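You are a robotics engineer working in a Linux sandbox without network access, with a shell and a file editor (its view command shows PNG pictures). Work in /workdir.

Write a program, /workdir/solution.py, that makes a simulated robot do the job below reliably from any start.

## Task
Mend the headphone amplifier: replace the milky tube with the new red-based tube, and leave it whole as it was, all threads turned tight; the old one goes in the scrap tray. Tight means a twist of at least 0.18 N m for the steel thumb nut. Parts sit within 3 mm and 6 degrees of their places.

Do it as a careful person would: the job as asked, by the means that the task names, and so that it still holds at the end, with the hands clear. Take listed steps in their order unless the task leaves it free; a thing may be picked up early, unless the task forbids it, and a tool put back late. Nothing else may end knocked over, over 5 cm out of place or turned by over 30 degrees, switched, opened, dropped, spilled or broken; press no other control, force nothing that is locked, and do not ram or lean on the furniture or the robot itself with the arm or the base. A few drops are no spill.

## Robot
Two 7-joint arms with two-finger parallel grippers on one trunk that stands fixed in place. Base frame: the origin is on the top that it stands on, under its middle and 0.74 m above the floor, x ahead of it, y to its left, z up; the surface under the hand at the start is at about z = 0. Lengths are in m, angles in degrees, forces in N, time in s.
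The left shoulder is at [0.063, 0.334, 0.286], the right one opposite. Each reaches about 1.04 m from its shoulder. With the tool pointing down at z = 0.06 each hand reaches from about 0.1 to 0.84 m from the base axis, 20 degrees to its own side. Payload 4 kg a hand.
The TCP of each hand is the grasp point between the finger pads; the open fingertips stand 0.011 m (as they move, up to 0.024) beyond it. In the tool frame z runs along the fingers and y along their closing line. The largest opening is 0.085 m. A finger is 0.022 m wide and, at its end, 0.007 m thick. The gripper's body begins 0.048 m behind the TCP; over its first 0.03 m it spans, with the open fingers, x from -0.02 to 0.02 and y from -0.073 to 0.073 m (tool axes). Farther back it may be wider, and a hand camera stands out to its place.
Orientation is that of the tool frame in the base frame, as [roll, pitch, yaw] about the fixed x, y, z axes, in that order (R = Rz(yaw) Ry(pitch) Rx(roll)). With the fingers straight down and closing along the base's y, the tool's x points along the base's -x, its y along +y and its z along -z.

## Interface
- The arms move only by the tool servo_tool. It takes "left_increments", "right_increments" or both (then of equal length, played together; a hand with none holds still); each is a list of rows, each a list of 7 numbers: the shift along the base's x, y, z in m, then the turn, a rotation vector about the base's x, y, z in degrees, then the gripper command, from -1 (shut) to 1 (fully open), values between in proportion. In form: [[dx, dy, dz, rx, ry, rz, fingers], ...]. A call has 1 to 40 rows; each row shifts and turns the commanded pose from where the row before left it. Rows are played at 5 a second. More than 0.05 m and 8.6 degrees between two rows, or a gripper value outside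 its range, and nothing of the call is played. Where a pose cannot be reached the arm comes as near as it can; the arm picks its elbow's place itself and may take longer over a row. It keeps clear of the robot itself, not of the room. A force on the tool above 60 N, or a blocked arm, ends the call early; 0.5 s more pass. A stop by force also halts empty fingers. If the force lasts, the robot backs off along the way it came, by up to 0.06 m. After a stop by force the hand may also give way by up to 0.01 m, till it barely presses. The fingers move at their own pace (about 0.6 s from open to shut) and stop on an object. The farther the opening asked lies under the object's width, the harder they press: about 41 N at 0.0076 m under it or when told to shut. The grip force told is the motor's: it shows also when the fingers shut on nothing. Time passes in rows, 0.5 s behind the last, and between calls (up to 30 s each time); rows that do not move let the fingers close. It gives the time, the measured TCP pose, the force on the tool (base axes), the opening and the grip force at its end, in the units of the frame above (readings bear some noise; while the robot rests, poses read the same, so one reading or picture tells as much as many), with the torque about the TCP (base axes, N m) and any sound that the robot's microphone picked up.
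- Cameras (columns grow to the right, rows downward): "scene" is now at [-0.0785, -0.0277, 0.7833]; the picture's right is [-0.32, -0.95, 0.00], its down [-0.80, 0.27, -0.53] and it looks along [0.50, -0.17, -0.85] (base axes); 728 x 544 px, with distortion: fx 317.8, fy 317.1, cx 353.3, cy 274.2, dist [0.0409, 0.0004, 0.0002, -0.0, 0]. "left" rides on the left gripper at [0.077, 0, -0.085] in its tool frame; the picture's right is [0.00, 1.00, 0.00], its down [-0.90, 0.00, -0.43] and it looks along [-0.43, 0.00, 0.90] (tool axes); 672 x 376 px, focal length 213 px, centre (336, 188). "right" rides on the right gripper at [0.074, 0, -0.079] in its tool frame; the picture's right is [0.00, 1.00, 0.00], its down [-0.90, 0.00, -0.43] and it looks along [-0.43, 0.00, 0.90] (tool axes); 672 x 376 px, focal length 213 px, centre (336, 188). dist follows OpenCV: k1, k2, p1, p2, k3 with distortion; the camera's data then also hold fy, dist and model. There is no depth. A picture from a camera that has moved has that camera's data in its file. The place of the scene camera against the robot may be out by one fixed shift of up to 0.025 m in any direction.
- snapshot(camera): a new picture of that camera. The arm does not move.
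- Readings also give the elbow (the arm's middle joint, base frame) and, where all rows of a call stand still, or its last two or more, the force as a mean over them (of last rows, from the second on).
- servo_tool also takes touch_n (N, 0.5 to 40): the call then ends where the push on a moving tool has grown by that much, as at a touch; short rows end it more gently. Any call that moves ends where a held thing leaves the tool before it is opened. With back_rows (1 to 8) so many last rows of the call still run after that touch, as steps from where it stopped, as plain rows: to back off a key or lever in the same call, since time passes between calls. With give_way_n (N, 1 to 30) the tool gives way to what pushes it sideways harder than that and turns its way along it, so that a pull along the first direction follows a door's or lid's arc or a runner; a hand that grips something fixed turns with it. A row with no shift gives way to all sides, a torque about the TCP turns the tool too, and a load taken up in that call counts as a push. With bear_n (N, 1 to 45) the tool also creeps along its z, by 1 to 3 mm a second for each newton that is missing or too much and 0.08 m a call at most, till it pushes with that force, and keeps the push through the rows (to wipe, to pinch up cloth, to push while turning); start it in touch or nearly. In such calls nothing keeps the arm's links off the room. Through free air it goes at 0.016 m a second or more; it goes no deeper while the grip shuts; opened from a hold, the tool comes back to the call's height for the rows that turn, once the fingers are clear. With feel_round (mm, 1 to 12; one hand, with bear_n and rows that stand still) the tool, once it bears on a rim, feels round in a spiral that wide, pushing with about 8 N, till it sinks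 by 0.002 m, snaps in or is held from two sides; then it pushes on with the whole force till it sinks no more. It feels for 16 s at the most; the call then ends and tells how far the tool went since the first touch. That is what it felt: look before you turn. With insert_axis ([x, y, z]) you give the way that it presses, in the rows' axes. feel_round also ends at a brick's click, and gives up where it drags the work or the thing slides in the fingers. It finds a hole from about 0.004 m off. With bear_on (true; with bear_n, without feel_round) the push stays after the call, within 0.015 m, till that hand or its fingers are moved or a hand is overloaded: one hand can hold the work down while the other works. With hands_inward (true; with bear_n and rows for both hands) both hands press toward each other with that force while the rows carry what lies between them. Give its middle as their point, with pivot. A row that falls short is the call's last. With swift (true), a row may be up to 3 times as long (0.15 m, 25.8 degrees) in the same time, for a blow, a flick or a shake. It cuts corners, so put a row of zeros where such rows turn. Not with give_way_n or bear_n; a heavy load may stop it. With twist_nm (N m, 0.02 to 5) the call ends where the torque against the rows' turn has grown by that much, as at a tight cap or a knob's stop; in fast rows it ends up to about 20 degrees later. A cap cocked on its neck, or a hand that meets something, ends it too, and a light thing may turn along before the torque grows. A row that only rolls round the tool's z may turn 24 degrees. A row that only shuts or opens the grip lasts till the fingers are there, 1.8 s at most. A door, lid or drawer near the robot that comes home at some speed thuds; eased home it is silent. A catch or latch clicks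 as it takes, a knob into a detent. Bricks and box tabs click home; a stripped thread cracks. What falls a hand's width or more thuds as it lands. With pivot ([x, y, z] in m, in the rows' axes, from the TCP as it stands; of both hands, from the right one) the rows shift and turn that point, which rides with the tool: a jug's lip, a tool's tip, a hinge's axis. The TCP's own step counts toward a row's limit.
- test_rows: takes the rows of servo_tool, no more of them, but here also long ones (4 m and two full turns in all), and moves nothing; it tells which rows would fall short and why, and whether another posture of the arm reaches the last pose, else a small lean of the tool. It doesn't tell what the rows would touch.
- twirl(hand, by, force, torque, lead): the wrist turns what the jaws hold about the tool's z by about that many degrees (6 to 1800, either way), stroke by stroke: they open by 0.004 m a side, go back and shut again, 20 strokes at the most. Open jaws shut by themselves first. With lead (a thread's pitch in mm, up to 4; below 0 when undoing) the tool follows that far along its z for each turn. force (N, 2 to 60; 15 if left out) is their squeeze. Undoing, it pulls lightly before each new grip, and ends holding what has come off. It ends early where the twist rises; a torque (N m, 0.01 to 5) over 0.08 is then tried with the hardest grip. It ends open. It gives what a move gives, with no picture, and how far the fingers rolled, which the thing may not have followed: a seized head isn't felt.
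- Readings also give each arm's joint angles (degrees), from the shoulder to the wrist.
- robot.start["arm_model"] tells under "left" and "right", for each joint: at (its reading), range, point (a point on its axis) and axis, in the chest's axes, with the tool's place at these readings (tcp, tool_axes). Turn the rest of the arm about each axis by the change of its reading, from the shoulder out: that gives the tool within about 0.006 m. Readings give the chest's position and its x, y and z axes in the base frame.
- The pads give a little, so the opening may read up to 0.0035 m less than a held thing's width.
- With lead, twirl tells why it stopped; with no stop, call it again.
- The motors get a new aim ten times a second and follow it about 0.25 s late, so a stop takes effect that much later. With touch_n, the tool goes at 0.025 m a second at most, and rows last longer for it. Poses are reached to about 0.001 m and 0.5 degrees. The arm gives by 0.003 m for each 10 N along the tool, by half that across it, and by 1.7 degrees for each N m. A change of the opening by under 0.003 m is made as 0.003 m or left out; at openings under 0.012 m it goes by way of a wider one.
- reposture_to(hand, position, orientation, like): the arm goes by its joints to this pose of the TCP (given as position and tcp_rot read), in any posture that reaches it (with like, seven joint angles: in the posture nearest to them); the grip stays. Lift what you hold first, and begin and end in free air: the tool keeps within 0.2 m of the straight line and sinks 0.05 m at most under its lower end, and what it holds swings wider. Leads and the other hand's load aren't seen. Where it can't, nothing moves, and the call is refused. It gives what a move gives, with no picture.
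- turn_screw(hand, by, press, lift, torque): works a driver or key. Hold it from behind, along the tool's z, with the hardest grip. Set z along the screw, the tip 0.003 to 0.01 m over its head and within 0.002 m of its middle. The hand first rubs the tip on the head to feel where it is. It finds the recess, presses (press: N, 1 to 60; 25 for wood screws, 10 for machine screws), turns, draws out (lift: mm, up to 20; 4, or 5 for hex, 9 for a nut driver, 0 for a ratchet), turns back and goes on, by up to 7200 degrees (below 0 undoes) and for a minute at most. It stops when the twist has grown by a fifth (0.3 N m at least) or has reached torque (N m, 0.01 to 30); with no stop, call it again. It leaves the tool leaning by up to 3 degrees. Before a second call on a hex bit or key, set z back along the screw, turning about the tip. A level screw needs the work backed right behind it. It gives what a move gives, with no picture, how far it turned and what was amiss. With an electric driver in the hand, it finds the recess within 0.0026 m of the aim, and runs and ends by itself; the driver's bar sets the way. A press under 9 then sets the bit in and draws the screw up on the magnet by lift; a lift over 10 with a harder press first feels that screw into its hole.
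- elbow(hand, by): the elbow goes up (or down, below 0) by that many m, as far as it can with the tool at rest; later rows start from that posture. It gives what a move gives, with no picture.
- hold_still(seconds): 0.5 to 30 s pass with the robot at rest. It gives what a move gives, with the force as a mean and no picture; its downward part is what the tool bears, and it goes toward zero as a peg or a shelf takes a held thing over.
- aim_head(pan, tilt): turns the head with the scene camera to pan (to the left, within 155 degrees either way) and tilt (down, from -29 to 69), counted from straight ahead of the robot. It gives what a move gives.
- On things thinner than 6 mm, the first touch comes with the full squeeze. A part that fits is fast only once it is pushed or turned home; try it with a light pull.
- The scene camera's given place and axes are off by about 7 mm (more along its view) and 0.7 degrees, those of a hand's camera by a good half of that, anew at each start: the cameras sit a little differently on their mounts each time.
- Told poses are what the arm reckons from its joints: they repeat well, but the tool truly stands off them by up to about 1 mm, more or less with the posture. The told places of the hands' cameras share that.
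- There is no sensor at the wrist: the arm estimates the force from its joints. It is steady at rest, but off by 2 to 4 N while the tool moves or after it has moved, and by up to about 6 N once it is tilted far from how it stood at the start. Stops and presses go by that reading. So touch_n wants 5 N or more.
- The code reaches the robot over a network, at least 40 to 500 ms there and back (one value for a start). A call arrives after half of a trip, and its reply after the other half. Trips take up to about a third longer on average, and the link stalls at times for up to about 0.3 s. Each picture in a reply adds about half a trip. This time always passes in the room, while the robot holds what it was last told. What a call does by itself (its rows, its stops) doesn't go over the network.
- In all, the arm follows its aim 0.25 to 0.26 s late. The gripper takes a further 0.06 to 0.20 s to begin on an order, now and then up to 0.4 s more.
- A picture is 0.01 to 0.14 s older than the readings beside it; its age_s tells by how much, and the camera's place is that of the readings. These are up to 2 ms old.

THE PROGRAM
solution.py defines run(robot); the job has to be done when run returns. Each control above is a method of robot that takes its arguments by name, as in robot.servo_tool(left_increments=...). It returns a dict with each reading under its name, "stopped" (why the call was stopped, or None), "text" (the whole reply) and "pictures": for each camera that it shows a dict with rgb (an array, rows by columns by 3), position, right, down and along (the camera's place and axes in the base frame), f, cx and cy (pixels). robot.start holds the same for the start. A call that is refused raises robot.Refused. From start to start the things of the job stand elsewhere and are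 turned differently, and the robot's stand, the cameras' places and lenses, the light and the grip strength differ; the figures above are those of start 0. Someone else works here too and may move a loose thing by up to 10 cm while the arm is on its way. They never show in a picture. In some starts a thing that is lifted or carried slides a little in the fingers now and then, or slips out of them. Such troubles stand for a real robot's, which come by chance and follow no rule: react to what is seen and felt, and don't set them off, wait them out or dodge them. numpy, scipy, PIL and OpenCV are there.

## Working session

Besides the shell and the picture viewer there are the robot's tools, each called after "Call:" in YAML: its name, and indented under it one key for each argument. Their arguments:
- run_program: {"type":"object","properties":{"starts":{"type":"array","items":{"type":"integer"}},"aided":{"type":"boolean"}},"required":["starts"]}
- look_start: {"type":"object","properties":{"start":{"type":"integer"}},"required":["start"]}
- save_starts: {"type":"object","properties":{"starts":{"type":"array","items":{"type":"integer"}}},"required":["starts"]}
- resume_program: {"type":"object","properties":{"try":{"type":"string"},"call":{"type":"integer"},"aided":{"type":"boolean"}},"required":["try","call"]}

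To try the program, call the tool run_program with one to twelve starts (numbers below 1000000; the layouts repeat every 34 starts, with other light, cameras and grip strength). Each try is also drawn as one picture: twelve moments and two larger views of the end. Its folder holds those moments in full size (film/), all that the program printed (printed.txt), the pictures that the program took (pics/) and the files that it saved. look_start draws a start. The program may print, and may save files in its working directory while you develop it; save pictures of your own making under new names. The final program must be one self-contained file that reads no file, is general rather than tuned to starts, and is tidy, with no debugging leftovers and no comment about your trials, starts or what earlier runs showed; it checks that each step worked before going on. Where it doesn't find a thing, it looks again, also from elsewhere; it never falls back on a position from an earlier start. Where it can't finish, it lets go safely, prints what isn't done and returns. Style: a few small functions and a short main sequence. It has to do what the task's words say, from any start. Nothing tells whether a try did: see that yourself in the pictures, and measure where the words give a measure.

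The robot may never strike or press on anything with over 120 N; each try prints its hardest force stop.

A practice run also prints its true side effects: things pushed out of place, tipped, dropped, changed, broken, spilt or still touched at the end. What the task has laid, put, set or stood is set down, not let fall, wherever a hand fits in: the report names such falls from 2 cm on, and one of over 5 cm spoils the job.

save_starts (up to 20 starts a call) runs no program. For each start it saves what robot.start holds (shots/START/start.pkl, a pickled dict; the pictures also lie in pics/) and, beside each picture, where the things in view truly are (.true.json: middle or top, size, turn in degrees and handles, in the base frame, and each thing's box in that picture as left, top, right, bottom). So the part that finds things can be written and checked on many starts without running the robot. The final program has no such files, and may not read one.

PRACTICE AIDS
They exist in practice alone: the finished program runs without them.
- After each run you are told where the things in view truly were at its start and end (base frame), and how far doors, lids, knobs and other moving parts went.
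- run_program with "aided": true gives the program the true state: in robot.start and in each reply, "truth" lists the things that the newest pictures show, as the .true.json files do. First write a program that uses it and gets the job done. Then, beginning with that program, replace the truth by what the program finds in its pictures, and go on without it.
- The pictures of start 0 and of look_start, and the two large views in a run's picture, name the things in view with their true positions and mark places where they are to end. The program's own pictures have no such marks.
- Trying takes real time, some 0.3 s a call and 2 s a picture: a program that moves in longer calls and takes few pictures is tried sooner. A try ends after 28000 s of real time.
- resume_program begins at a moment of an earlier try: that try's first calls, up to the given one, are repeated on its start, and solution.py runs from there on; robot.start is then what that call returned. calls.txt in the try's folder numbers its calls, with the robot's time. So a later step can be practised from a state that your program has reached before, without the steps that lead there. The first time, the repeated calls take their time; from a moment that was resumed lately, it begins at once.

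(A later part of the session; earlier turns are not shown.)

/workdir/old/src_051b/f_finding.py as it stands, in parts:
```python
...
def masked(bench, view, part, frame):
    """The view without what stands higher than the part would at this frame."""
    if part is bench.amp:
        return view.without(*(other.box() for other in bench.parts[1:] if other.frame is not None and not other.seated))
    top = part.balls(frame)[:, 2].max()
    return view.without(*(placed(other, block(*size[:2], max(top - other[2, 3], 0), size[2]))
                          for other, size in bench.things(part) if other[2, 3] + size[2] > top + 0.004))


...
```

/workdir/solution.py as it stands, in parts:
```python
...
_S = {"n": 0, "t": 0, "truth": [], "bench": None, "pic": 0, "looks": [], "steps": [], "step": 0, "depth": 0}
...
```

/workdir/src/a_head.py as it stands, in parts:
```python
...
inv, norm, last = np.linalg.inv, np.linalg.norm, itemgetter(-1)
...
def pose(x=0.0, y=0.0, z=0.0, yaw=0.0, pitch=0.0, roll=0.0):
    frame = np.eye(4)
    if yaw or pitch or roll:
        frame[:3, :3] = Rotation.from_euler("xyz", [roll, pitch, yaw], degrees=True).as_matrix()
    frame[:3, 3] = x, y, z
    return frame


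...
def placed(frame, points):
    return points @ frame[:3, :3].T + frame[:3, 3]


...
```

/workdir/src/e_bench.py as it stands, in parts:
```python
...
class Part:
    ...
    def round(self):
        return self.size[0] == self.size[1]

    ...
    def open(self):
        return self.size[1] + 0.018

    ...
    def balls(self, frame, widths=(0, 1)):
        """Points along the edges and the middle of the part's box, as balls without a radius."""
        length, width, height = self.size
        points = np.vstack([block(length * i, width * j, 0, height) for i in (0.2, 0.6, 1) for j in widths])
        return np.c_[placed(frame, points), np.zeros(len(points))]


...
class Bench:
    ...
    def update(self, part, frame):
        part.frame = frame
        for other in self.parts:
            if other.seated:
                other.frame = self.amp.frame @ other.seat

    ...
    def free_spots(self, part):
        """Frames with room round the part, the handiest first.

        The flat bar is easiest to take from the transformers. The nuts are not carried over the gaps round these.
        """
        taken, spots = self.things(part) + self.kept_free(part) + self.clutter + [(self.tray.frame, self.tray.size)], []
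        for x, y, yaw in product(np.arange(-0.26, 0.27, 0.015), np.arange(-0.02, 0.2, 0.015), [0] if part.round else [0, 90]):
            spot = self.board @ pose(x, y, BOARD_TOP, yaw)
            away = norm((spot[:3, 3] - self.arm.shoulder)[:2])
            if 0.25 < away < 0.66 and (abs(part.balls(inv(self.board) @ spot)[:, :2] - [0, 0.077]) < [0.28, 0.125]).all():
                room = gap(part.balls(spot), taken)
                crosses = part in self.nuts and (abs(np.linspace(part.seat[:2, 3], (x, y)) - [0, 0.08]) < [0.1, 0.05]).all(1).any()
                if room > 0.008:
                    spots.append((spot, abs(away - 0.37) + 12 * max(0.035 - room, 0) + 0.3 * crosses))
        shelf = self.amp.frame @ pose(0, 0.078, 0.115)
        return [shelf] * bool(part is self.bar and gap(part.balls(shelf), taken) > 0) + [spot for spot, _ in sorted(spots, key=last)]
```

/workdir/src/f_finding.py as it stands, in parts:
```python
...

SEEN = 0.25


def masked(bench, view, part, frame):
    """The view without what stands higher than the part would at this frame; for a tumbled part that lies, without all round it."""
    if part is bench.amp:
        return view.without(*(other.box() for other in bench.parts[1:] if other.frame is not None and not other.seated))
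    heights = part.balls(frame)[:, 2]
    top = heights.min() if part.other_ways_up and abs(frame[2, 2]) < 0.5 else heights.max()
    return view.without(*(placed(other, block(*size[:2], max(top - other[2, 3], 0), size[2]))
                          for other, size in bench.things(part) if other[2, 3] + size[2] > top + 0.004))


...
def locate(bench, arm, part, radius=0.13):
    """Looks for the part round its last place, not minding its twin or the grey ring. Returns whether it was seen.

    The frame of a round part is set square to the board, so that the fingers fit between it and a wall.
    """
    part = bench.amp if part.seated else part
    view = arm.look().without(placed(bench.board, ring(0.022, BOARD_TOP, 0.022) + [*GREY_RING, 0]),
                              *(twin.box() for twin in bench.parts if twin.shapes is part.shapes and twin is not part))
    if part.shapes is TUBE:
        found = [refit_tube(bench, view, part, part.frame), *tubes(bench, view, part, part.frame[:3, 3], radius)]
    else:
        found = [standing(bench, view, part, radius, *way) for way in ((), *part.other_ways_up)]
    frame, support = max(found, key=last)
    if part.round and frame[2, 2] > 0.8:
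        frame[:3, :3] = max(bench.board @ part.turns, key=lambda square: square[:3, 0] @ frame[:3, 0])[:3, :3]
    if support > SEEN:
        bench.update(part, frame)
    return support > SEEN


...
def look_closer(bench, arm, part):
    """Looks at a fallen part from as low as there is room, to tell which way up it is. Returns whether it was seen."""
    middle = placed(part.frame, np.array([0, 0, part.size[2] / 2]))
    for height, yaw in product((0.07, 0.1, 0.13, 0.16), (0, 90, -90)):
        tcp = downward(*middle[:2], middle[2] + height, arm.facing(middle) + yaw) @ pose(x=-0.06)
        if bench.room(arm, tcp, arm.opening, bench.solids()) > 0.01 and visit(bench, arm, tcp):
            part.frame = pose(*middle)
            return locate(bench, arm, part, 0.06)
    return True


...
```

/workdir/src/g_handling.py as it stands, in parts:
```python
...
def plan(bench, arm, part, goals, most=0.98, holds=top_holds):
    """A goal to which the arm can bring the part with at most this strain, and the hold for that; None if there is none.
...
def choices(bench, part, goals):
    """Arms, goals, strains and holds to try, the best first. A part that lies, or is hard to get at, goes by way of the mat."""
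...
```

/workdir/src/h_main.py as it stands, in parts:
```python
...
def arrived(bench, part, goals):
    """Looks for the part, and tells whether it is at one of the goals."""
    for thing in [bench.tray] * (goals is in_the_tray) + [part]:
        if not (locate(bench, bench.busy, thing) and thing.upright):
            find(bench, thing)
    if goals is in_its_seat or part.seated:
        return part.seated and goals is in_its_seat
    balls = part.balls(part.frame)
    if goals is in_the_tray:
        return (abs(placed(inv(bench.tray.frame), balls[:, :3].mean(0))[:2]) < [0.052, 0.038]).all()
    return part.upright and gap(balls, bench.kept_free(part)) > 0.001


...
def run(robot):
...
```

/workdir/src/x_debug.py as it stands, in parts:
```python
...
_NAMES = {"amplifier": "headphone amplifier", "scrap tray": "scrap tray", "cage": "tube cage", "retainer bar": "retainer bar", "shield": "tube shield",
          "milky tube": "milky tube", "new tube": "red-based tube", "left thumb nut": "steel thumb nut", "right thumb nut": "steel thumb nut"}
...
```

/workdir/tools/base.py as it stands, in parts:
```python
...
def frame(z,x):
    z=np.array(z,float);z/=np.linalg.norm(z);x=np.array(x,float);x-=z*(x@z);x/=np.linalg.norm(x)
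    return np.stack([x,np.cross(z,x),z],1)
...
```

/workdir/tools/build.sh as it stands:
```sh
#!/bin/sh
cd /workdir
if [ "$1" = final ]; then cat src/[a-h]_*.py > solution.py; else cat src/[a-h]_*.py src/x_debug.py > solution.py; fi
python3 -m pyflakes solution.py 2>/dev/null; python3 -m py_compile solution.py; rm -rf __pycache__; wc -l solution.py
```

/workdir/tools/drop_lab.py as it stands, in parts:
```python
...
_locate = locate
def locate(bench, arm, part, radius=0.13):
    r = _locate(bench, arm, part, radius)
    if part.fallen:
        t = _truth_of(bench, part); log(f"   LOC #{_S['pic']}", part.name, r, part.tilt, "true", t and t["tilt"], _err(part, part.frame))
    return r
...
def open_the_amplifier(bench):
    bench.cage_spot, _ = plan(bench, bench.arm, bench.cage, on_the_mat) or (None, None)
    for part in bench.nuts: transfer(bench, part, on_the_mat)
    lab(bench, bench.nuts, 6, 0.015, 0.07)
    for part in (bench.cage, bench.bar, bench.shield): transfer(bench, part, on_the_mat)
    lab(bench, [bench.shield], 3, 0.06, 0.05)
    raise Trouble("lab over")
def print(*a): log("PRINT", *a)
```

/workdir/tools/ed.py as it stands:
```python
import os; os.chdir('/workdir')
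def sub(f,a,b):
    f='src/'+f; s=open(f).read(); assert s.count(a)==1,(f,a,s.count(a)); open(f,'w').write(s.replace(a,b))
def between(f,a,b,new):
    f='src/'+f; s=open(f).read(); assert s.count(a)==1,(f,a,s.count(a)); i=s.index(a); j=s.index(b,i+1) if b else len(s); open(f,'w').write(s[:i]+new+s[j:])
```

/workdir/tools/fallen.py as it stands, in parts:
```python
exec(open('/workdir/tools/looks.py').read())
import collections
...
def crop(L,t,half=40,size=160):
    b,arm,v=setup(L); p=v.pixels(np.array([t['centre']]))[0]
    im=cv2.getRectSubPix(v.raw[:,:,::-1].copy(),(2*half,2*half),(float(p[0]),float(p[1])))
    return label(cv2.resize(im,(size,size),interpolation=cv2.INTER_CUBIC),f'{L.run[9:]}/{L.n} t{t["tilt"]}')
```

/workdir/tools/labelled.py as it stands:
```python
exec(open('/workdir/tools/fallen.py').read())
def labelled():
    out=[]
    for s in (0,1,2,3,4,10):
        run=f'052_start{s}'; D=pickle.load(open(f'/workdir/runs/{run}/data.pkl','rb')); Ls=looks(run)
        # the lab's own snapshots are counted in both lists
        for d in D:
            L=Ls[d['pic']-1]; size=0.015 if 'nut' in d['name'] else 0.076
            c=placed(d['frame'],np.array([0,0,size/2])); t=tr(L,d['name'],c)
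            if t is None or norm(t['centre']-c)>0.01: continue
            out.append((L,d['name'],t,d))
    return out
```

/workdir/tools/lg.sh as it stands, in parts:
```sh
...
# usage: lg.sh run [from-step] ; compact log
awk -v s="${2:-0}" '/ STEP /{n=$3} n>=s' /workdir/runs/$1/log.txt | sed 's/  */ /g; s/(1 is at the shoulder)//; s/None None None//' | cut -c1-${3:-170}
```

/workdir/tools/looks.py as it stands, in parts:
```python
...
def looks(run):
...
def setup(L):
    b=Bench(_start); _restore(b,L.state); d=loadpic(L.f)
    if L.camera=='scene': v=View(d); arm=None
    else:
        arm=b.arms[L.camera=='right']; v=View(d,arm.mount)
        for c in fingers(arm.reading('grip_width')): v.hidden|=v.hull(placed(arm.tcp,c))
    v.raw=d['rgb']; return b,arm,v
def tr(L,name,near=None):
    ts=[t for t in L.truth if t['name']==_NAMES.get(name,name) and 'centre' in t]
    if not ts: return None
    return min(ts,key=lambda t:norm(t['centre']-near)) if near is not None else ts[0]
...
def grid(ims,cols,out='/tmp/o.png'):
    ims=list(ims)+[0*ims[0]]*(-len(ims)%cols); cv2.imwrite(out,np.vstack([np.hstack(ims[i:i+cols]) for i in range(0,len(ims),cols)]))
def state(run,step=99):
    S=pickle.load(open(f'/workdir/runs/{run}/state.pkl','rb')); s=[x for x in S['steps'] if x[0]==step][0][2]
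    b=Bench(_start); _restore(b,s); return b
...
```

```bash
cd /workdir && cat > /tmp/t16.py <<'E'
exec(open('/workdir/tools/fallen.py').read())
Ls=looks('053_start7')
ims=[]
for n in (22,23,24,26,27):
    L=Ls[n-1]; t=[t for t in L.truth if t['name']=='steel thumb nut' and t['tilt']>45][0]
    b,arm,v=setup(L); tt=tr(L,'scrap tray'); print(n, tt and (placed(inv(b.board),np.array(tt['centre']))*1000).round(), tt and tt['yaw'])
    ims.append(crop(L,t,90,300))
grid(ims,5)
E
python3 /tmp/t16.py; grep -n -B1 -A3 "^[0-9]* *58[0-9]\.\|t=58" runs/053_start7/calls.txt | head; head -3 runs/053_start7/calls.txt | cut -c1-200
```

```text
22 [-218.   -9.   23.] 135.0
23 [-218.   -9.   23.] 135.0
24 [-218.   -9.   23.] 135.0
26 [-218.   -9.   23.] 135.0
27 [-218.   -9.   23.] 135.0
224-224 578.8 s servo_tool
225:225 580.2 s servo_tool
226:226 581.7 s servo_tool
227:227 582.7 s servo_tool
228:228 583.8 s servo_tool
229:229 584.9 s servo_tool
230:230 587.5 s servo_tool
231:231 587.8 s snapshot
232:232 589.6 s test_rows
233-233 591.8 s servo_tool
1 7.9 s reposture_to
2 16.1 s reposture_to
3 16.5 s snapshot
```

View /tmp/o.png

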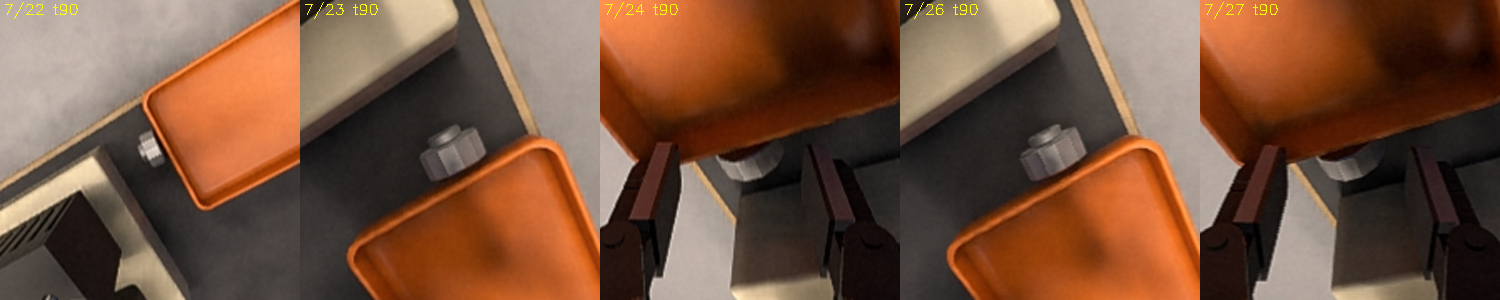

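```bash
cd /workdir && cat > /tmp/e.py <<'E'
exec(open('/workdir/tools/ed.py').read())
sub('f_finding.py','''    """The view without what stands higher than the part would at this frame; for a tumbled part that lies, without all round it."""''',
'''    """The view without what stands higher than the part would at this frame.

    Steel parts on their sides look too much like the chassis, so they are sought on the open mat only.
    """''')
sub('f_finding.py','''    heights = part.balls(frame)[:, 2]
    top = heights.min() if part.other_ways_up and abs(frame[2, 2]) < 0.5 else heights.max()
''','''    top = 0 if part.other_ways_up and abs(frame[2, 2]) < 0.5 else part.balls(frame)[:, 2].max()
''')
sub('f_finding.py','def locate(bench, arm, part, radius=0.13):','def locate(bench, arm, part, radius=0.13, least=SEEN):')
sub('f_finding.py','''    if support > SEEN:
        bench.update(part, frame)
    return support > SEEN
''','''    if support > least:
        bench.update(part, frame)
    return support > least
''')
sub('f_finding.py','return locate(bench, arm, part, 0.06)','return locate(bench, arm, part, 0.06, CLEARLY_SEEN)')
sub('f_finding.py','SEEN = 0.25\n','SEEN, CLEARLY_SEEN = 0.25, 0.4\n')
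sub('h_main.py','if not (locate(bench, bench.busy, thing) and thing.upright):','if thing.other_ways_up or not (locate(bench, bench.busy, thing) and thing.upright):')
E
python3 /tmp/e.py; sed -i 's/def locate(bench, arm, part, radius=0.13):/def locate(bench, arm, part, *a):/; s/_locate(bench, arm, part, radius)/_locate(bench, arm, part, *a)/' tools/drop_lab.py
cat > /tmp/t17.py <<'E'
exec(open('/workdir/tools/labelled.py').read())
from multiprocessing import Pool
_st=standing
def standing(*a):
    r=_st(*a); SUP.append(round(float(r[1]),2)); return r
def one(k):
    global SUP; SUP=[]
    L,n,t,close=A[k]; b,arm,v=setup(L); p=[q for q in b.parts if q.name==n][0]; rng=np.random.default_rng(k)
    arm.look=lambda: v; p.fallen=True; p.seated=False
    p.frame=pose(*(np.array(t['centre'][:2])+rng.uniform(-1,1,2)*(0.004 if close else 0.05)),0)
    ok=locate(b,arm,p,*((0.06,CLEARLY_SEEN) if close else (0.13,)))
    return n[-3:],t['tilt'],close,f'{L.run[:3]}_{L.run[9:]}/{L.n}',ok,p.tilt,round(float(norm(placed(p.frame,np.array([0,0,p.size[2]/2]))-t['centre'])*1000),1),SUP,round(t['centre'][2],3)
A=[(L,n,t,d['close']) for L,n,t,d in labelled() if 'nut' not in n]
for s in (0,1,2,3,5,6,7,9):
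    seen=collections.Counter()
    for L in looks(f'053_start{s}'):
        if L.state is None or L.camera=='scene' or 'locate' not in ' '.join(L.where) or L.t<440 or any(a['load'] for a in L.state['arms'].values()): continue
        z=L.state['arms'][L.camera]['reply'][L.camera+'_position']
        for t in L.truth:
            if t['name'] in('steel thumb nut','tube shield') and 'centre' in t and (t['tilt']>45) and min(abs(t['tilt']-90),abs(t['tilt']-180))<8 and norm(np.array(z[:2])-t['centre'][:2])<0.1:
                names=[n for n in L.state['parts'] if _NAMES[n]==t['name']]
                n=min(names,key=lambda n:norm(L.state['parts'][n][0][:2,3]-t['centre'][:2]))
                key=(tuple(np.round(t['centre'],2)),t['tilt']//20,z[2]<0.2)
                if seen[key]<1: seen[key]+=1; A.append((L,n,t,z[2]<0.2))
print(len(A))
if __name__=='__main__':
    with Pool(2) as P: R=P.map(one,range(len(A)),1)
    pickle.dump(R,open('/tmp/R3.pkl','wb'))
    C=collections.Counter()
    for r in R:
        good=r[4] and abs(r[1]-r[5])<10 and r[6]<5; C[r[0],90*round(r[1]/90),r[2],good]+=1
        if not good: print(*r)
    for k in sorted(C): print(k,C[k])
E
export OMP_NUM_THREADS=1; time timeout 575 python3 /tmp/t17.py
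```

```text
109
eld 90 True 052_1/81 False 0 10.3 [0.23, 0.39, 0.15] 0.028
eld 90 False 052_3/57 True 90 5.3 [0.15, 0.59, 0.18] 0.029
eld 90 False 053_0/79 True 90 136.8 [0.15, 0.41, 0.22] 0.029
eld 90 True 053_0/80 True 90 6.1 [0.15, 0.41, 0.15] 0.029
eld 90 True 053_1/52 True 90 15.0 [0.28, 0.42, 0.23] 0.033
nut 90 True 053_2/21 False 0 15.5 [0.34, 0.33, 0.2] 0.023
nut 90 True 053_2/38 True 90 5.0 [0.16, 0.5, 0.14] 0.023
nut 90 True 053_2/94 False 0 16.3 [0.37, 0.4, 0.18] 0.023
nut 90 True 053_2/105 False 0 15.7 [0.33, 0.26, 0.3] 0.023
nut 90 False 053_3/22 True 90 55.4 [0.18, 0.48, 0.18] 0.023
nut 90 False 053_3/63 True 90 44.9 [0.1, 0.28, 0.11] 0.013
eld 90 False 053_5/38 False 0 57.0 [0.19, 0.18, 0.23] 0.077
eld 90 True 053_5/46 True 90 84.4 [0.27, 0.46, 0.36] 0.078
eld 90 True 053_5/61 False 0 39.0 [0.08, 0.15, 0.08] 0.077
eld 90 False 053_5/62 True 180 63.7 [0.22, 0.21, 0.25] 0.077
eld 90 True 053_5/65 True 0 77.1 [0.4, 0.0, 0.24] 0.077
eld 90 False 053_5/66 True 90 172.0 [0.28, 0.31, 0.22] 0.078
eld 90 False 053_7/100 True 90 13.4 [0.27, 0.59, 0.21] 0.029
nut 90 False 053_7/103 True 180 150.4 [0.37, 0.35, 0.41] 0.023
nut 90 False 053_7/109 True 180 147.8 [0.37, 0.33, 0.4] 0.023
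nut 90 True 053_7/110 False 0 15.8 [0.31, 0.18, 0.3] 0.023
('eld', 0, False, True) 7
('eld', 0, True, True) 7
('eld', 90, False, False) 6
('eld', 90, False, True) 19
('eld', 90, True, np.False_) 6
('eld', 90, True, True) 20
('nut', 90, False, False) 4
('nut', 90, False, True) 12
('nut', 90, True, np.False_) 5
('nut', 90, True, True) 12
('nut', 180, False, True) 5
('nut', 180, True, True) 6
real	1m21.733s
user	2m34.801s
sys	0m3.274s
```

```bash
cd /workdir && cat > /tmp/e.py <<'E'
exec(open('/workdir/tools/ed.py').read())
sub('e_bench.py','''            away = norm((spot[:3, 3] - self.arm.shoulder)[:2])
''','''            away, apart = (norm(spot[:2, 3] - arm.shoulder[:2]) for arm in (self.arm, self.helper))
''')
sub('e_bench.py','12 * max(0.035 - room, 0) + 0.3 * crosses','12 * max(0.035 - room, 0) + 6 * max(0.155 - apart, 0) + 0.3 * crosses')
E
python3 /tmp/e.py
cat > /tmp/t18.py <<'E'
exec(open('/workdir/tools/looks.py').read())
from multiprocessing import Pool
def one(run):
    b=state(run,3); b.busy=None; out=[]
    for p in (b.new,*b.nuts,b.cage,b.bar,b.shield):
        if p is b.nuts[0]: b.cage_spot,_=plan(b,b.arm,b.cage,on_the_mat) or (None,None)
        for i in range(4):
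            for arm,aim,*how in choices(b,p,on_the_mat):
                if f:=plan(b,arm,p,aim,*how): break
            else: out.append('NONE'); break
            p.frame,p.seated=f[0],False
            if p.upright: out.append(f"{p.name[:3]}{'' if arm is b.arm else '*'} {(inv(b.board)@p.frame)[:2,3].round(3)*1000}".replace('.','')); break
    return run+' '+b.arm.side[0]+' '+' '.join(out)
if __name__=='__main__':
    with Pool(2) as P:
        for r in P.imap(one,[r.split('/')[-1] for r in sorted(glob.glob('/workdir/runs/049_*')+glob.glob('/workdir/runs/051_*')) if '71' not in r]): print(r,flush=True)
E
export OMP_NUM_THREADS=1; time timeout 575 python3 /tmp/t18.py
```

```text
049_start42 r new* [-215  130] lef [265  55] rig [265 130] cag [175  55] ret [ 0 78] shi [-140  175]
049_start45 l new [-170  145] lef [-245  175] rig [160  25] cag [115 160] ret [-0 78] shi [-95 175]
049_start52 l new [-80 175] lef [-230  175] rig [160  25] cag [115 160] ret [-0 78] shi [-170  115]
049_start53 r new [-215  130] lef [265  55] rig [265 115] cag [175  55] ret [ 0 78] shi [-140  175]
049_start54 r new* [-230  145] lef [-170  100] rig [265  70] cag [175  55] ret [ 0 78] shi [-155  175]
049_start55 r new [265  70] lef [265 145] rig [ 85 160] cag [175  55] ret [ 0 78] shi [ 25 160]
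049_start56 l new [-215  175] lef [-170  100] rig [160  25] cag [115 160] ret [ 0 78] shi [-140  175]
049_start57 l new [-50 175] lef [-155   85] rig [160  25] cag [-185  160] ret [ 0 78] shi [ 25 175]
049_start58 l new [-215  175] lef [-170  100] rig [160  25] cag [115 160] ret [ 0 78] shi [-140  175]
049_start59 r new [-230  145] lef [-170  100] rig [265  70] cag [175  55] ret [-0 78] shi [-155  175]
049_start60 l new [-80 175] lef [-230  175] rig [160  25] cag [115 160] ret [ 0 78] shi [-170  115]
049_start61 l new [-215  175] lef [-170  100] rig [160  25] cag [115 160] ret [-0 78] shi [-140  175]
051_start62 r new [-230  145] lef [-170  100] rig [265  70] cag [175  55] ret [ 0 78] shi [-155  175]
051_start63 l new [-215  175] lef [-170  100] rig [160  25] cag [115 160] ret [-0 78] shi [-140  175]
051_start64 l new [-215  175] lef [-170  100] rig [160  25] cag [115 160] ret [-0 78] shi [-140  175]
051_start65 l new [-215  175] lef [-170  100] rig [160  25] cag [115 160] ret [ 0 78] shi [-140  175]
051_start66 l new [-215  175] lef [-170  100] rig [160  25] cag [115 160] ret [ 0 78] shi [-140  175]
051_start67 l new [-215  175] lef [-170  100] rig [160  25] cag [115 160] ret [ 0 78] shi [-140  175]
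051_start68 r new [-230  145] lef [-170  100] rig [265  70] cag [175  55] ret [ 0 78] shi [-155  175]
051_start69 l new [-215  175] lef [-170  100] rig [160  25] cag [115 160] ret [ 0 78] shi [-140  175]
051_start70 r new [265 175] lef [265  55] rig [265 115] cag [175  55] ret [ 0 78] shi [ 85 175]
051_start72 r new* [-230  145] lef [-170  100] rig [265  70] cag [175  55] ret [ 0 78] shi [-155  175]
051_start73 l new* [-215  175] lef [-170  100] rig [160  25] cag [115 160] ret [-0 78] shi [-140  175]
real	3m25.046s
user	6m35.320s
sys	0m0.319s
```

```bash
cd /workdir && cat >> tools/drop_lab.py <<'E'
_bring = bring
def bring(bench, part, goals):
    try: _bring(bench, part, goals); _S["noway"] = 0
    except Trouble as e:
        _S["noway"] = _S.get("noway", 0) + 1
        if _S["noway"] >= 3: _S["noway"] = 0; raise TypeError(str(e))
        raise
E
sed -i 's/lab(bench, bench.nuts, 6, 0.015, 0.07)/lab(bench, bench.nuts, 4, 0.06, 0.0)/; s/lab(bench, \[bench.shield\], 3, 0.06, 0.05)/lab(bench, [bench.shield], 2, 0.13, 0.0)/' tools/drop_lab.py
tools/build.sh; cat tools/drop_lab.py >> solution.py; python3 -m py_compile solution.py
```

```text
1463 solution.py
```

Call:
run_program:
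  starts: [5,6,8,15,16,19]
  aided: true

```text
start 5: the program ran to its end; ended at 1262 s after 642 calls; force stops 0; side effects: none; picture: runs/054_start5/film.png
truly, at the start (base frame, m): tube shield middle [0.183, -0.1, 0.097], turned -90.0 degrees; tube cage middle [0.183, -0.1, 0.105], turned -90.0 degrees; output tube middle [0.183, -0.058, 0.096], turned -90.0 degrees; steel thumb nut middle [0.183, -0.028, 0.158], turned -90.0 degrees; steel thumb nut middle [0.183, -0.172, 0.158], turned -90.0 degrees; scrap top [0.175, 0.118, 0.014], turned -90.0 degrees; amp leaflet middle [0.538, -0.54, 0.133], turned -90.0 degrees; blue tape carton middle [0.565, 0.16, 0.009], turned -93.0 degrees; yellow band t-shirt middle [0.273, -0.665, 0.035], its own corners (two of the hem, then the upper outer ends) [[0.193, -0.659, 0.002], [0.272, -0.639, 0.001], [0.291, -0.763, 0.001], [0.213, -0.592, 0.003]], the middle of its top edge [0.366, -0.717, 0.002], 18% lying open; headphone amplifier middle [0.215, -0.1, 0.085], turned -90.0 degrees; black project board middle [0.26, -0.1, 0.011], turned -90.0 degrees
truly, at the end (base frame, m): tube shield middle [0.343, -0.05, 0.028], turned 135.0 degrees; retainer bar middle [0.259, -0.101, 0.118], turned -90.0 degrees; tube cage middle [0.342, -0.216, 0.056], turned -90.0 degrees; output tube middle [0.182, -0.058, 0.096], turned -90.0 degrees; output tube middle [0.182, -0.142, 0.096], turned -90.0 degrees; red-based tube middle [0.368, 0.117, 0.046], turned 139.0 degrees; steel thumb nut middle [0.357, 0.02, 0.018], turned -167.0 degrees; steel thumb nut middle [0.212, -0.242, 0.018], turned 111.0 degrees; milky tube middle [0.182, -0.1, 0.096], turned -90.0 degrees; scrap top [0.174, 0.118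, 0.014], turned -90.0 degrees; yellow band t-shirt middle [0.273, -0.665, 0.035], its own corners (two of the hem, then the upper outer ends) [[0.193, -0.659, 0.002], [0.272, -0.639, 0.001], [0.291, -0.763, 0.001], [0.213, -0.592, 0.003]], the middle of its top edge [0.366, -0.717, 0.002], 18% lying open; small brown tray middle [0.098, -0.768, 0.009], turned -90.0 degrees; blue patch plug middle [0.02, 0.607, 0.006], turned 0.0 degrees; orange patch lead middle [0.07, 0.563, 0.003]; blue patch plug middle [-0.02, 0.607, 0.006], turned 0.0 degrees; purple patch lead middle [0.14, 0.508, 0.003]
end 14 cpu 143

start 6: the program ran to its end; ended at 1699 s after 736 calls; force stops 0; side effects: ta tube on the floor; picture: runs/054_start6/film.png
truly, at the start (base frame, m): tube shield middle [0.183, -0.1, 0.097], turned -90.0 degrees; tube cage middle [0.183, -0.1, 0.105], turned -90.0 degrees; red-based tube middle [0.153, -0.272, 0.024], turned -12.0 degrees; steel thumb nut middle [0.183, -0.028, 0.158], turned -90.0 degrees; steel thumb nut middle [0.183, -0.172, 0.158], turned -90.0 degrees; scrap top [0.175, 0.118, 0.014], turned -90.0 degrees; amp leaflet middle [0.52, -0.5, 0.133], turned -89.0 degrees; blue tape carton middle [0.565, 0.16, 0.009], turned -93.0 degrees; headphone amplifier middle [0.215, -0.1, 0.085], turned -90.0 degrees
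truly, at the end (base frame, m): tube shield middle [0.392, 0.455, 0.019], turned 83.0 degrees; retainer bar middle [0.26, -0.1, 0.118], turned -90.0 degrees; tube cage middle [0.343, -0.214, 0.056], turned -90.0 degrees; output tube middle [0.182, -0.057, 0.096], turned -90.0 degrees; output tube middle [0.182, -0.141, 0.096], turned -90.0 degrees; steel thumb nut middle [0.286, 0.075, 0.018], turned 177.0 degrees; steel thumb nut middle [0.08, -0.251, 0.013], turned 113.0 degrees; milky tube middle [0.182, -0.099, 0.096], turned -90.0 degrees; scrap top [0.175, 0.117, 0.014], turned -90.0 degrees; yellow band t-shirt middle [0.273, -0.665, 0.035], its own corners (two of the hem, then the upper outer ends) [[0.193, -0.659, 0.002], [0.272, -0.639, 0.001], [0.291, -0.763, 0.001], [0.213, -0.592, 0.003]], the middle of its top edge [0.366, -0.717, 0.002], 18% lying open; blue patch plug middle [0.02, 0.607, 0.006], turned 0.0 degrees; small brown tray middle [0.098, -0.768, 0.009], turned -90.0 degrees; orange patch lead middle [0.07, 0.563, 0.003]; blue patch plug middle [-0.02, 0.607, 0.006], turned 0.0 degrees; blue patch lead middle [0.0, 0.507, 0.003]; orange patch plug middle [0.05, 0.463, 0.006], turned 0.0 degrees
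end 20 cpu 676

start 8: the program ran to its end; ended at 943 s after 466 calls; force stops 0; side effects: none; picture: runs/054_start8/film.png
truly, at the start (base frame, m): tube shield middle [0.366, -0.129, 0.097], turned 135.0 degrees; tube cage middle [0.366, -0.129, 0.105], turned 135.0 degrees; output tube middle [0.395, -0.159, 0.096], turned 135.0 degrees; output tube middle [0.336, -0.1, 0.096], turned 135.0 degrees; red-based tube middle [0.3, 0.051, 0.018], turned -2.0 degrees; steel thumb nut middle [0.417, -0.18, 0.158], turned 135.0 degrees; steel thumb nut middle [0.315, -0.078, 0.158], turned 135.0 degrees; scrap top [0.525, -0.278, 0.014], turned 135.0 degrees; headphone amplifier middle [0.343, -0.152, 0.085], turned 135.0 degrees; scrap tray middle [0.525, -0.278, 0.023], turned 135.0 degrees; black project board middle [0.311, -0.184, 0.011], turned 135.0 degrees; blue tape carton middle [0.279, -0.583, 0.009], turned 132.0 degrees
truly, at the end (base frame, m): tube shield middle [0.359, -0.347, 0.029], turned -6.0 degrees; retainer bar middle [0.312, -0.186, 0.118], turned 134.0 degrees; tube cage middle [0.214, -0.056, 0.056], turned -135.0 degrees; output tube middle [0.396, -0.16, 0.096], turned 135.0 degrees; output tube middle [0.337, -0.1, 0.096], turned 135.0 degrees; red-based tube middle [0.424, -0.397, 0.046], turned 89.0 degrees; steel thumb nut middle [0.413, -0.261, 0.018], turned -142.0 degrees; steel thumb nut middle [0.173, 0.004, 0.018], turned 165.0 degrees; milky tube middle [0.367, -0.13, 0.096], turned 135.0 degrees; scrap top [0.526, -0.278, 0.014], turned 135.0 degrees; blue tape carton middle [0.279, -0.583, 0.009], turned 132.0 degrees; red tape carton middle [0.389, -0.7, 0.009], turned 139.0 degrees
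end 16 cpu 195

start 15: the program ran to its end; ended at 672 s after 276 calls; force stops 0; side effects: none; picture: runs/054_start15/film.png
truly, at the start (base frame, m): tube shield middle [0.233, 0.25, 0.097], turned -90.0 degrees; tube cage middle [0.233, 0.25, 0.105], turned -90.0 degrees; red-based tube middle [0.205, 0.041, 0.024], turned 134.0 degrees; steel thumb nut middle [0.233, 0.322, 0.158], turned -90.0 degrees; steel thumb nut middle [0.233, 0.178, 0.158], turned -90.0 degrees; scrap top [0.225, 0.468, 0.014], turned -90.0 degrees; amp leaflet middle [0.566, -0.043, 0.133], turned -90.0 degrees; headphone amplifier middle [0.265, 0.25, 0.085], turned -90.0 degrees; black project board middle [0.31, 0.25, 0.011], turned -90.0 degrees; scrap tray middle [0.225, 0.468, 0.023], turned -90.0 degrees
truly, at the end (base frame, m): tube shield middle [0.233, 0.249, 0.097], turned -90.0 degrees; tube cage middle [0.233, 0.249, 0.105], turned -90.0 degrees; red-based tube middle [0.303, -0.014, 0.046], turned -144.0 degrees; steel thumb nut middle [0.367, 0.081, 0.018], turned -26.0 degrees; steel thumb nut middle [0.275, 0.199, 0.072], turned -93.0 degrees; scrap top [0.225, 0.468, 0.014], turned -90.0 degrees; headphone amplifier middle [0.265, 0.25, 0.085], turned -90.0 degrees; black project board middle [0.31, 0.25, 0.011], turned -90.0 degrees; amp leaflet middle [0.566, -0.043, 0.133], turned -90.0 degrees; yellow band t-shirt middle [0.323, -0.315, 0.035], its own corners (two of the hem, then the upper outer ends) [[0.243, -0.309, 0.002], [0.322, -0.289, 0.001], [0.341, -0.413, 0.001], [0.263, -0.242, 0.003]], the middle of its top edge [0.416, -0.367, 0.002], 18% lying open; orange patch plug middle [0.1, 0.813, 0.006], turned 0.0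 degrees; orange patch plug middle [0.14, 0.813, 0.006], turned 0.0 degrees; white patch plug middle [0.0, 0.813, 0.006], turned 0.0 degrees; scrap tray middle [0.225, 0.468, 0.023], turned -90.0 degrees; blue patch lead middle [0.05, 0.857, 0.003]; purple patch lead middle [0.19, 0.858, 0.003]
y", line 1518, in bring
    if _S["noway"] >= 3: _S["noway"] = 0; raise TypeError(str(e))
                                          ^^^^^^^^^^^^^^^^^^^^^^^
TypeError: there is no way to move the cage

end 13 cpu 224

start 16: the program ran to its end; ended at 1334 s after 615 calls; force stops 0; side effects: none; picture: runs/054_start16/film.png
truly, at the start (base frame, m): tube shield middle [0.183, -0.1, 0.097], turned -90.0 degrees; tube cage middle [0.183, -0.1, 0.105], turned -90.0 degrees; red-based tube middle [0.169, -0.298, 0.024], turned 6.0 degrees; steel thumb nut middle [0.183, -0.028, 0.158], turned -90.0 degrees; steel thumb nut middle [0.183, -0.172, 0.158], turned -90.0 degrees; scrap top [0.175, 0.118, 0.014], turned -90.0 degrees; headphone amplifier middle [0.215, -0.1, 0.085], turned -90.0 degrees; black project board middle [0.26, -0.1, 0.011], turned -90.0 degrees; amp leaflet middle [0.525, -0.576, 0.133], turned -92.0 degrees; blue tape carton middle [0.565, 0.16, 0.009], turned -93.0 degrees
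truly, at the end (base frame, m): tube shield middle [0.287, 0.07, 0.048], turned 72.0 degrees; retainer bar middle [0.259, -0.101, 0.118], turned -91.0 degrees; tube cage middle [0.342, -0.219, 0.056], turned -90.0 degrees; output tube middle [0.182, -0.057, 0.096], turned -90.0 degrees; output tube middle [0.181, -0.141, 0.096], turned -90.0 degrees; red-based tube middle [0.36, 0.115, 0.046], turned 67.0 degrees; steel thumb nut middle [0.354, 0.015, 0.018], turned -160.0 degrees; steel thumb nut middle [0.004, -0.059, 0.013], turned -62.0 degrees; milky tube middle [0.181, -0.099, 0.096], turned -90.0 degrees; scrap top [0.176, 0.119, 0.014], turned -91.0 degrees; yellow band t-shirt middle [0.273, -0.665, 0.035], its own corners (two of the hem, then the upper outer ends) [[0.193, -0.659, 0.002], [0.272, -0.639, 0.001], [0.291, -0.763, 0.001], [0.213, -0.592, 0.003]], the middle of its top edge [0.366, -0.717, 0.002], 18% lying open; small brown tray middle [0.098, -0.768, 0.009], turned -90.0 degrees; blue patch plug middle [0.02, 0.607, 0.006], turned 0.0 degrees; orange patch lead middle [0.07, 0.563, 0.003]; blue patch plug middle [-0.02, 0.607, 0.006], turned 0.0 degrees; blue patch lead middle [0.0, 0.507, 0.003]
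end 16 cpu 406

start 19: the program ran to its end; ended at 1291 s after 691 calls; force stops 0; side effects: none; picture: runs/054_start19/film.png
truly, at the start (base frame, m): tube shield middle [0.366, -0.129, 0.097], turned 135.0 degrees; tube cage middle [0.366, -0.129, 0.105], turned 135.0 degrees; output tube middle [0.395, -0.159, 0.096], turned 135.0 degrees; output tube middle [0.336, -0.1, 0.096], turned 135.0 degrees; red-based tube middle [0.303, 0.068, 0.014], turned 12.0 degrees; steel thumb nut middle [0.417, -0.18, 0.158], turned 135.0 degrees; steel thumb nut middle [0.315, -0.078, 0.158], turned 135.0 degrees; scrap top [0.525, -0.278, 0.014], turned 135.0 degrees; headphone amplifier middle [0.343, -0.152, 0.085], turned 135.0 degrees; blue tape carton middle [0.279, -0.583, 0.009], turned 132.0 degrees; scrap tray middle [0.525, -0.278, 0.023], turned 135.0 degrees; red tape carton middle [0.389, -0.7, 0.009], turned 139.0 degrees; black project board middle [0.311, -0.184, 0.011], turned 135.0 degrees
truly, at the end (base frame, m): tube shield middle [0.415, -0.321, 0.048], turned 154.0 degrees; retainer bar middle [0.312, -0.186, 0.118], turned 135.0 degrees; tube cage middle [0.203, -0.045, 0.056], turned -135.0 degrees; output tube middle [0.396, -0.16, 0.096], turned 135.0 degrees; output tube middle [0.336, -0.1, 0.096], turned 135.0 degrees; red-based tube middle [0.426, -0.395, 0.046], turned -71.0 degrees; steel thumb nut middle [0.087, -0.033, 0.018], turned -7.0 degrees; steel thumb nut middle [0.139, 0.019, 0.018], turned -148.0 degrees; milky tube middle [0.366, -0.13, 0.096], turned 135.0 degrees; scrap top [0.524, -0.278, 0.014], turned 137.0 degrees; blue tape carton middle [0.279, -0.583, 0.009], turned 132.0 degrees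; red tape carton middle [0.389, -0.7, 0.009], turned 139.0 degrees
end 21 cpu 179
```

```bash
cd /workdir; for s in 5 6 8 15 16 19; do echo == $s; grep -h -E "LAB|PRINT|Traceback|Error" runs/054_start$s/log.txt | sed 's/thumb nut/nut/g; s/PRINT Trying again://' | grep -v "lab over" | cut -c1-110 | awk '{k=$0; sub(/^\[[0-9]*\]/,"",k); if(k!=p) print; p=k}'; done
```

```text
== 5
[466] LAB failed left nut the left nut is not where it was
[496] LAB dropped right nut 73 -> 0 [-120.  174.   18.] seen as 0
[509] LAB recovered right nut 0
[509] LAB failed right nut cannot unpack non-iterable NoneType object
[625] LAB dropped shield 146 -> 0 [-134.   66.   48.] seen as 0
[633] LAB recovered shield 0
[673] LAB dropped shield 138 -> 90 [-181.  157.   29.] seen as 90
[819]  the shield slipped out of the fingers
[1250] LAB failed shield the shield could not be put on the mat
== 6
[64]  there is no way to move the new tube
[567] LAB dropped left nut 234 -> 180 [-235.  165.   18.] seen as 180
[867] LAB recovered left nut 0
[897] LAB dropped right nut 86 -> 180 [168.  -1.  18.] seen as 180
[1114] LAB recovered right nut 0
[1154] LAB dropped left nut 151 -> 0 [-174.  104.   18.] seen as 0
[1165] LAB recovered left nut 0
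[1209] LAB dropped right nut 78 -> 90 [ 153. -101.   13.] seen as 90
[1256]  the fingers missed the right nut
[1268]  there is no way to move the right nut
[1300] LAB failed right nut there is no way to move the right nut
[1474] LAB dropped shield 213 -> 90 [-353. -165.   18.] seen as 90
[1529] LAB recovered shield 0
[1619] LAB dropped shield 210 -> 90 [-554.  211.   19.] seen as 90
[1634]  the fingers met something on their way to the shield
[1686] LAB failed shield the fingers met something on their way to the shield
== 8
[444] LAB dropped left nut 68 -> 0 [-126.   58.   18.] seen as 0
[456] LAB recovered left nut 0
[491] LAB dropped right nut 83 -> 180 [153.  27.  18.] seen as 180
[652] LAB recovered right nut 0
[652] LAB failed left nut cannot unpack non-iterable NoneType object
[689] LAB dropped right nut 122 -> 180 [326.  -4.   8.] seen as 180
[706]  the right nut slipped out of the fingers
[743] LAB recovered right nut 0
[857] LAB dropped shield 153 -> 90 [-150.  157.   29.] seen as 90
[900]  the fingers missed the shield
[907]  there is no way to move the shield
[907]  the shield was not found
[907] LAB failed shield the shield could not be put on the mat
== 15
[475] LAB dropped left nut 347 -> 0 [244. 139.  18.] seen as 0
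[487] LAB recovered left nut 0
[538] LAB dropped right nut 78 -> 90 [51. 42. 72.] seen as 0
[549]  there is no way to move the right nut
[614] LAB recovered right nut 90
[651] LAB dropped left nut 228 -> 180 [170. 134.  18.] seen as 180
[651] LAB failed left nut there is no way to move the left nut
[651] LAB failed right nut cannot unpack non-iterable NoneType object
[651]  there is no way to move the cage
[651] Traceback (most recent call last):
Traceback (most recent call last):
TypeError: there is no way to move the cage
== 16
[432] LAB failed left nut the left nut is not where it was
[466] LAB dropped right nut 74 -> 180 [151.  -3.  18.] seen as 180
[654] LAB recovered right nut 0
[707] LAB dropped right nut 74 -> 90 [ -38. -179.   13.] seen as 90
[707]  there is no way to move the right nut
[823]  the right nut was not found
[823] LAB failed right nut the right nut could not be put on the mat
[984] LAB dropped shield 143 -> 90 [-190.   72.   29.] seen as 90
[1110]  the fingers missed the shield
[1182] LAB recovered shield 0
[1220] LAB dropped shield 135 -> 90 [-173.   69.   29.] seen as 90
[1320] LAB recovered shield 0
== 19
[402] LAB dropped left nut 117 -> 0 [-205.  118.   18.] seen as 0
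[410] LAB recovered left nut 0
[442] LAB dropped right nut 170 -> 0 [231.  58.  18.] seen as 0
[449] LAB recovered right nut 0
[485] LAB dropped left nut 122 -> 180 [-170.  100.   18.] seen as 180
[531] LAB recovered left nut 180
[571] LAB dropped right nut 66 -> 0 [139.  18.  18.] seen as 0
[625] LAB recovered right nut 0
[739] LAB dropped shield 157 -> 0 [-146.   84.   48.] seen as 0
[750] LAB recovered shield 0
[785] LAB dropped shield 140 -> 90 [-160.   66.   29.] seen as 90
[1021]  the fingers missed the shield
[1280] LAB failed shield the shield could not be put on the mat
```

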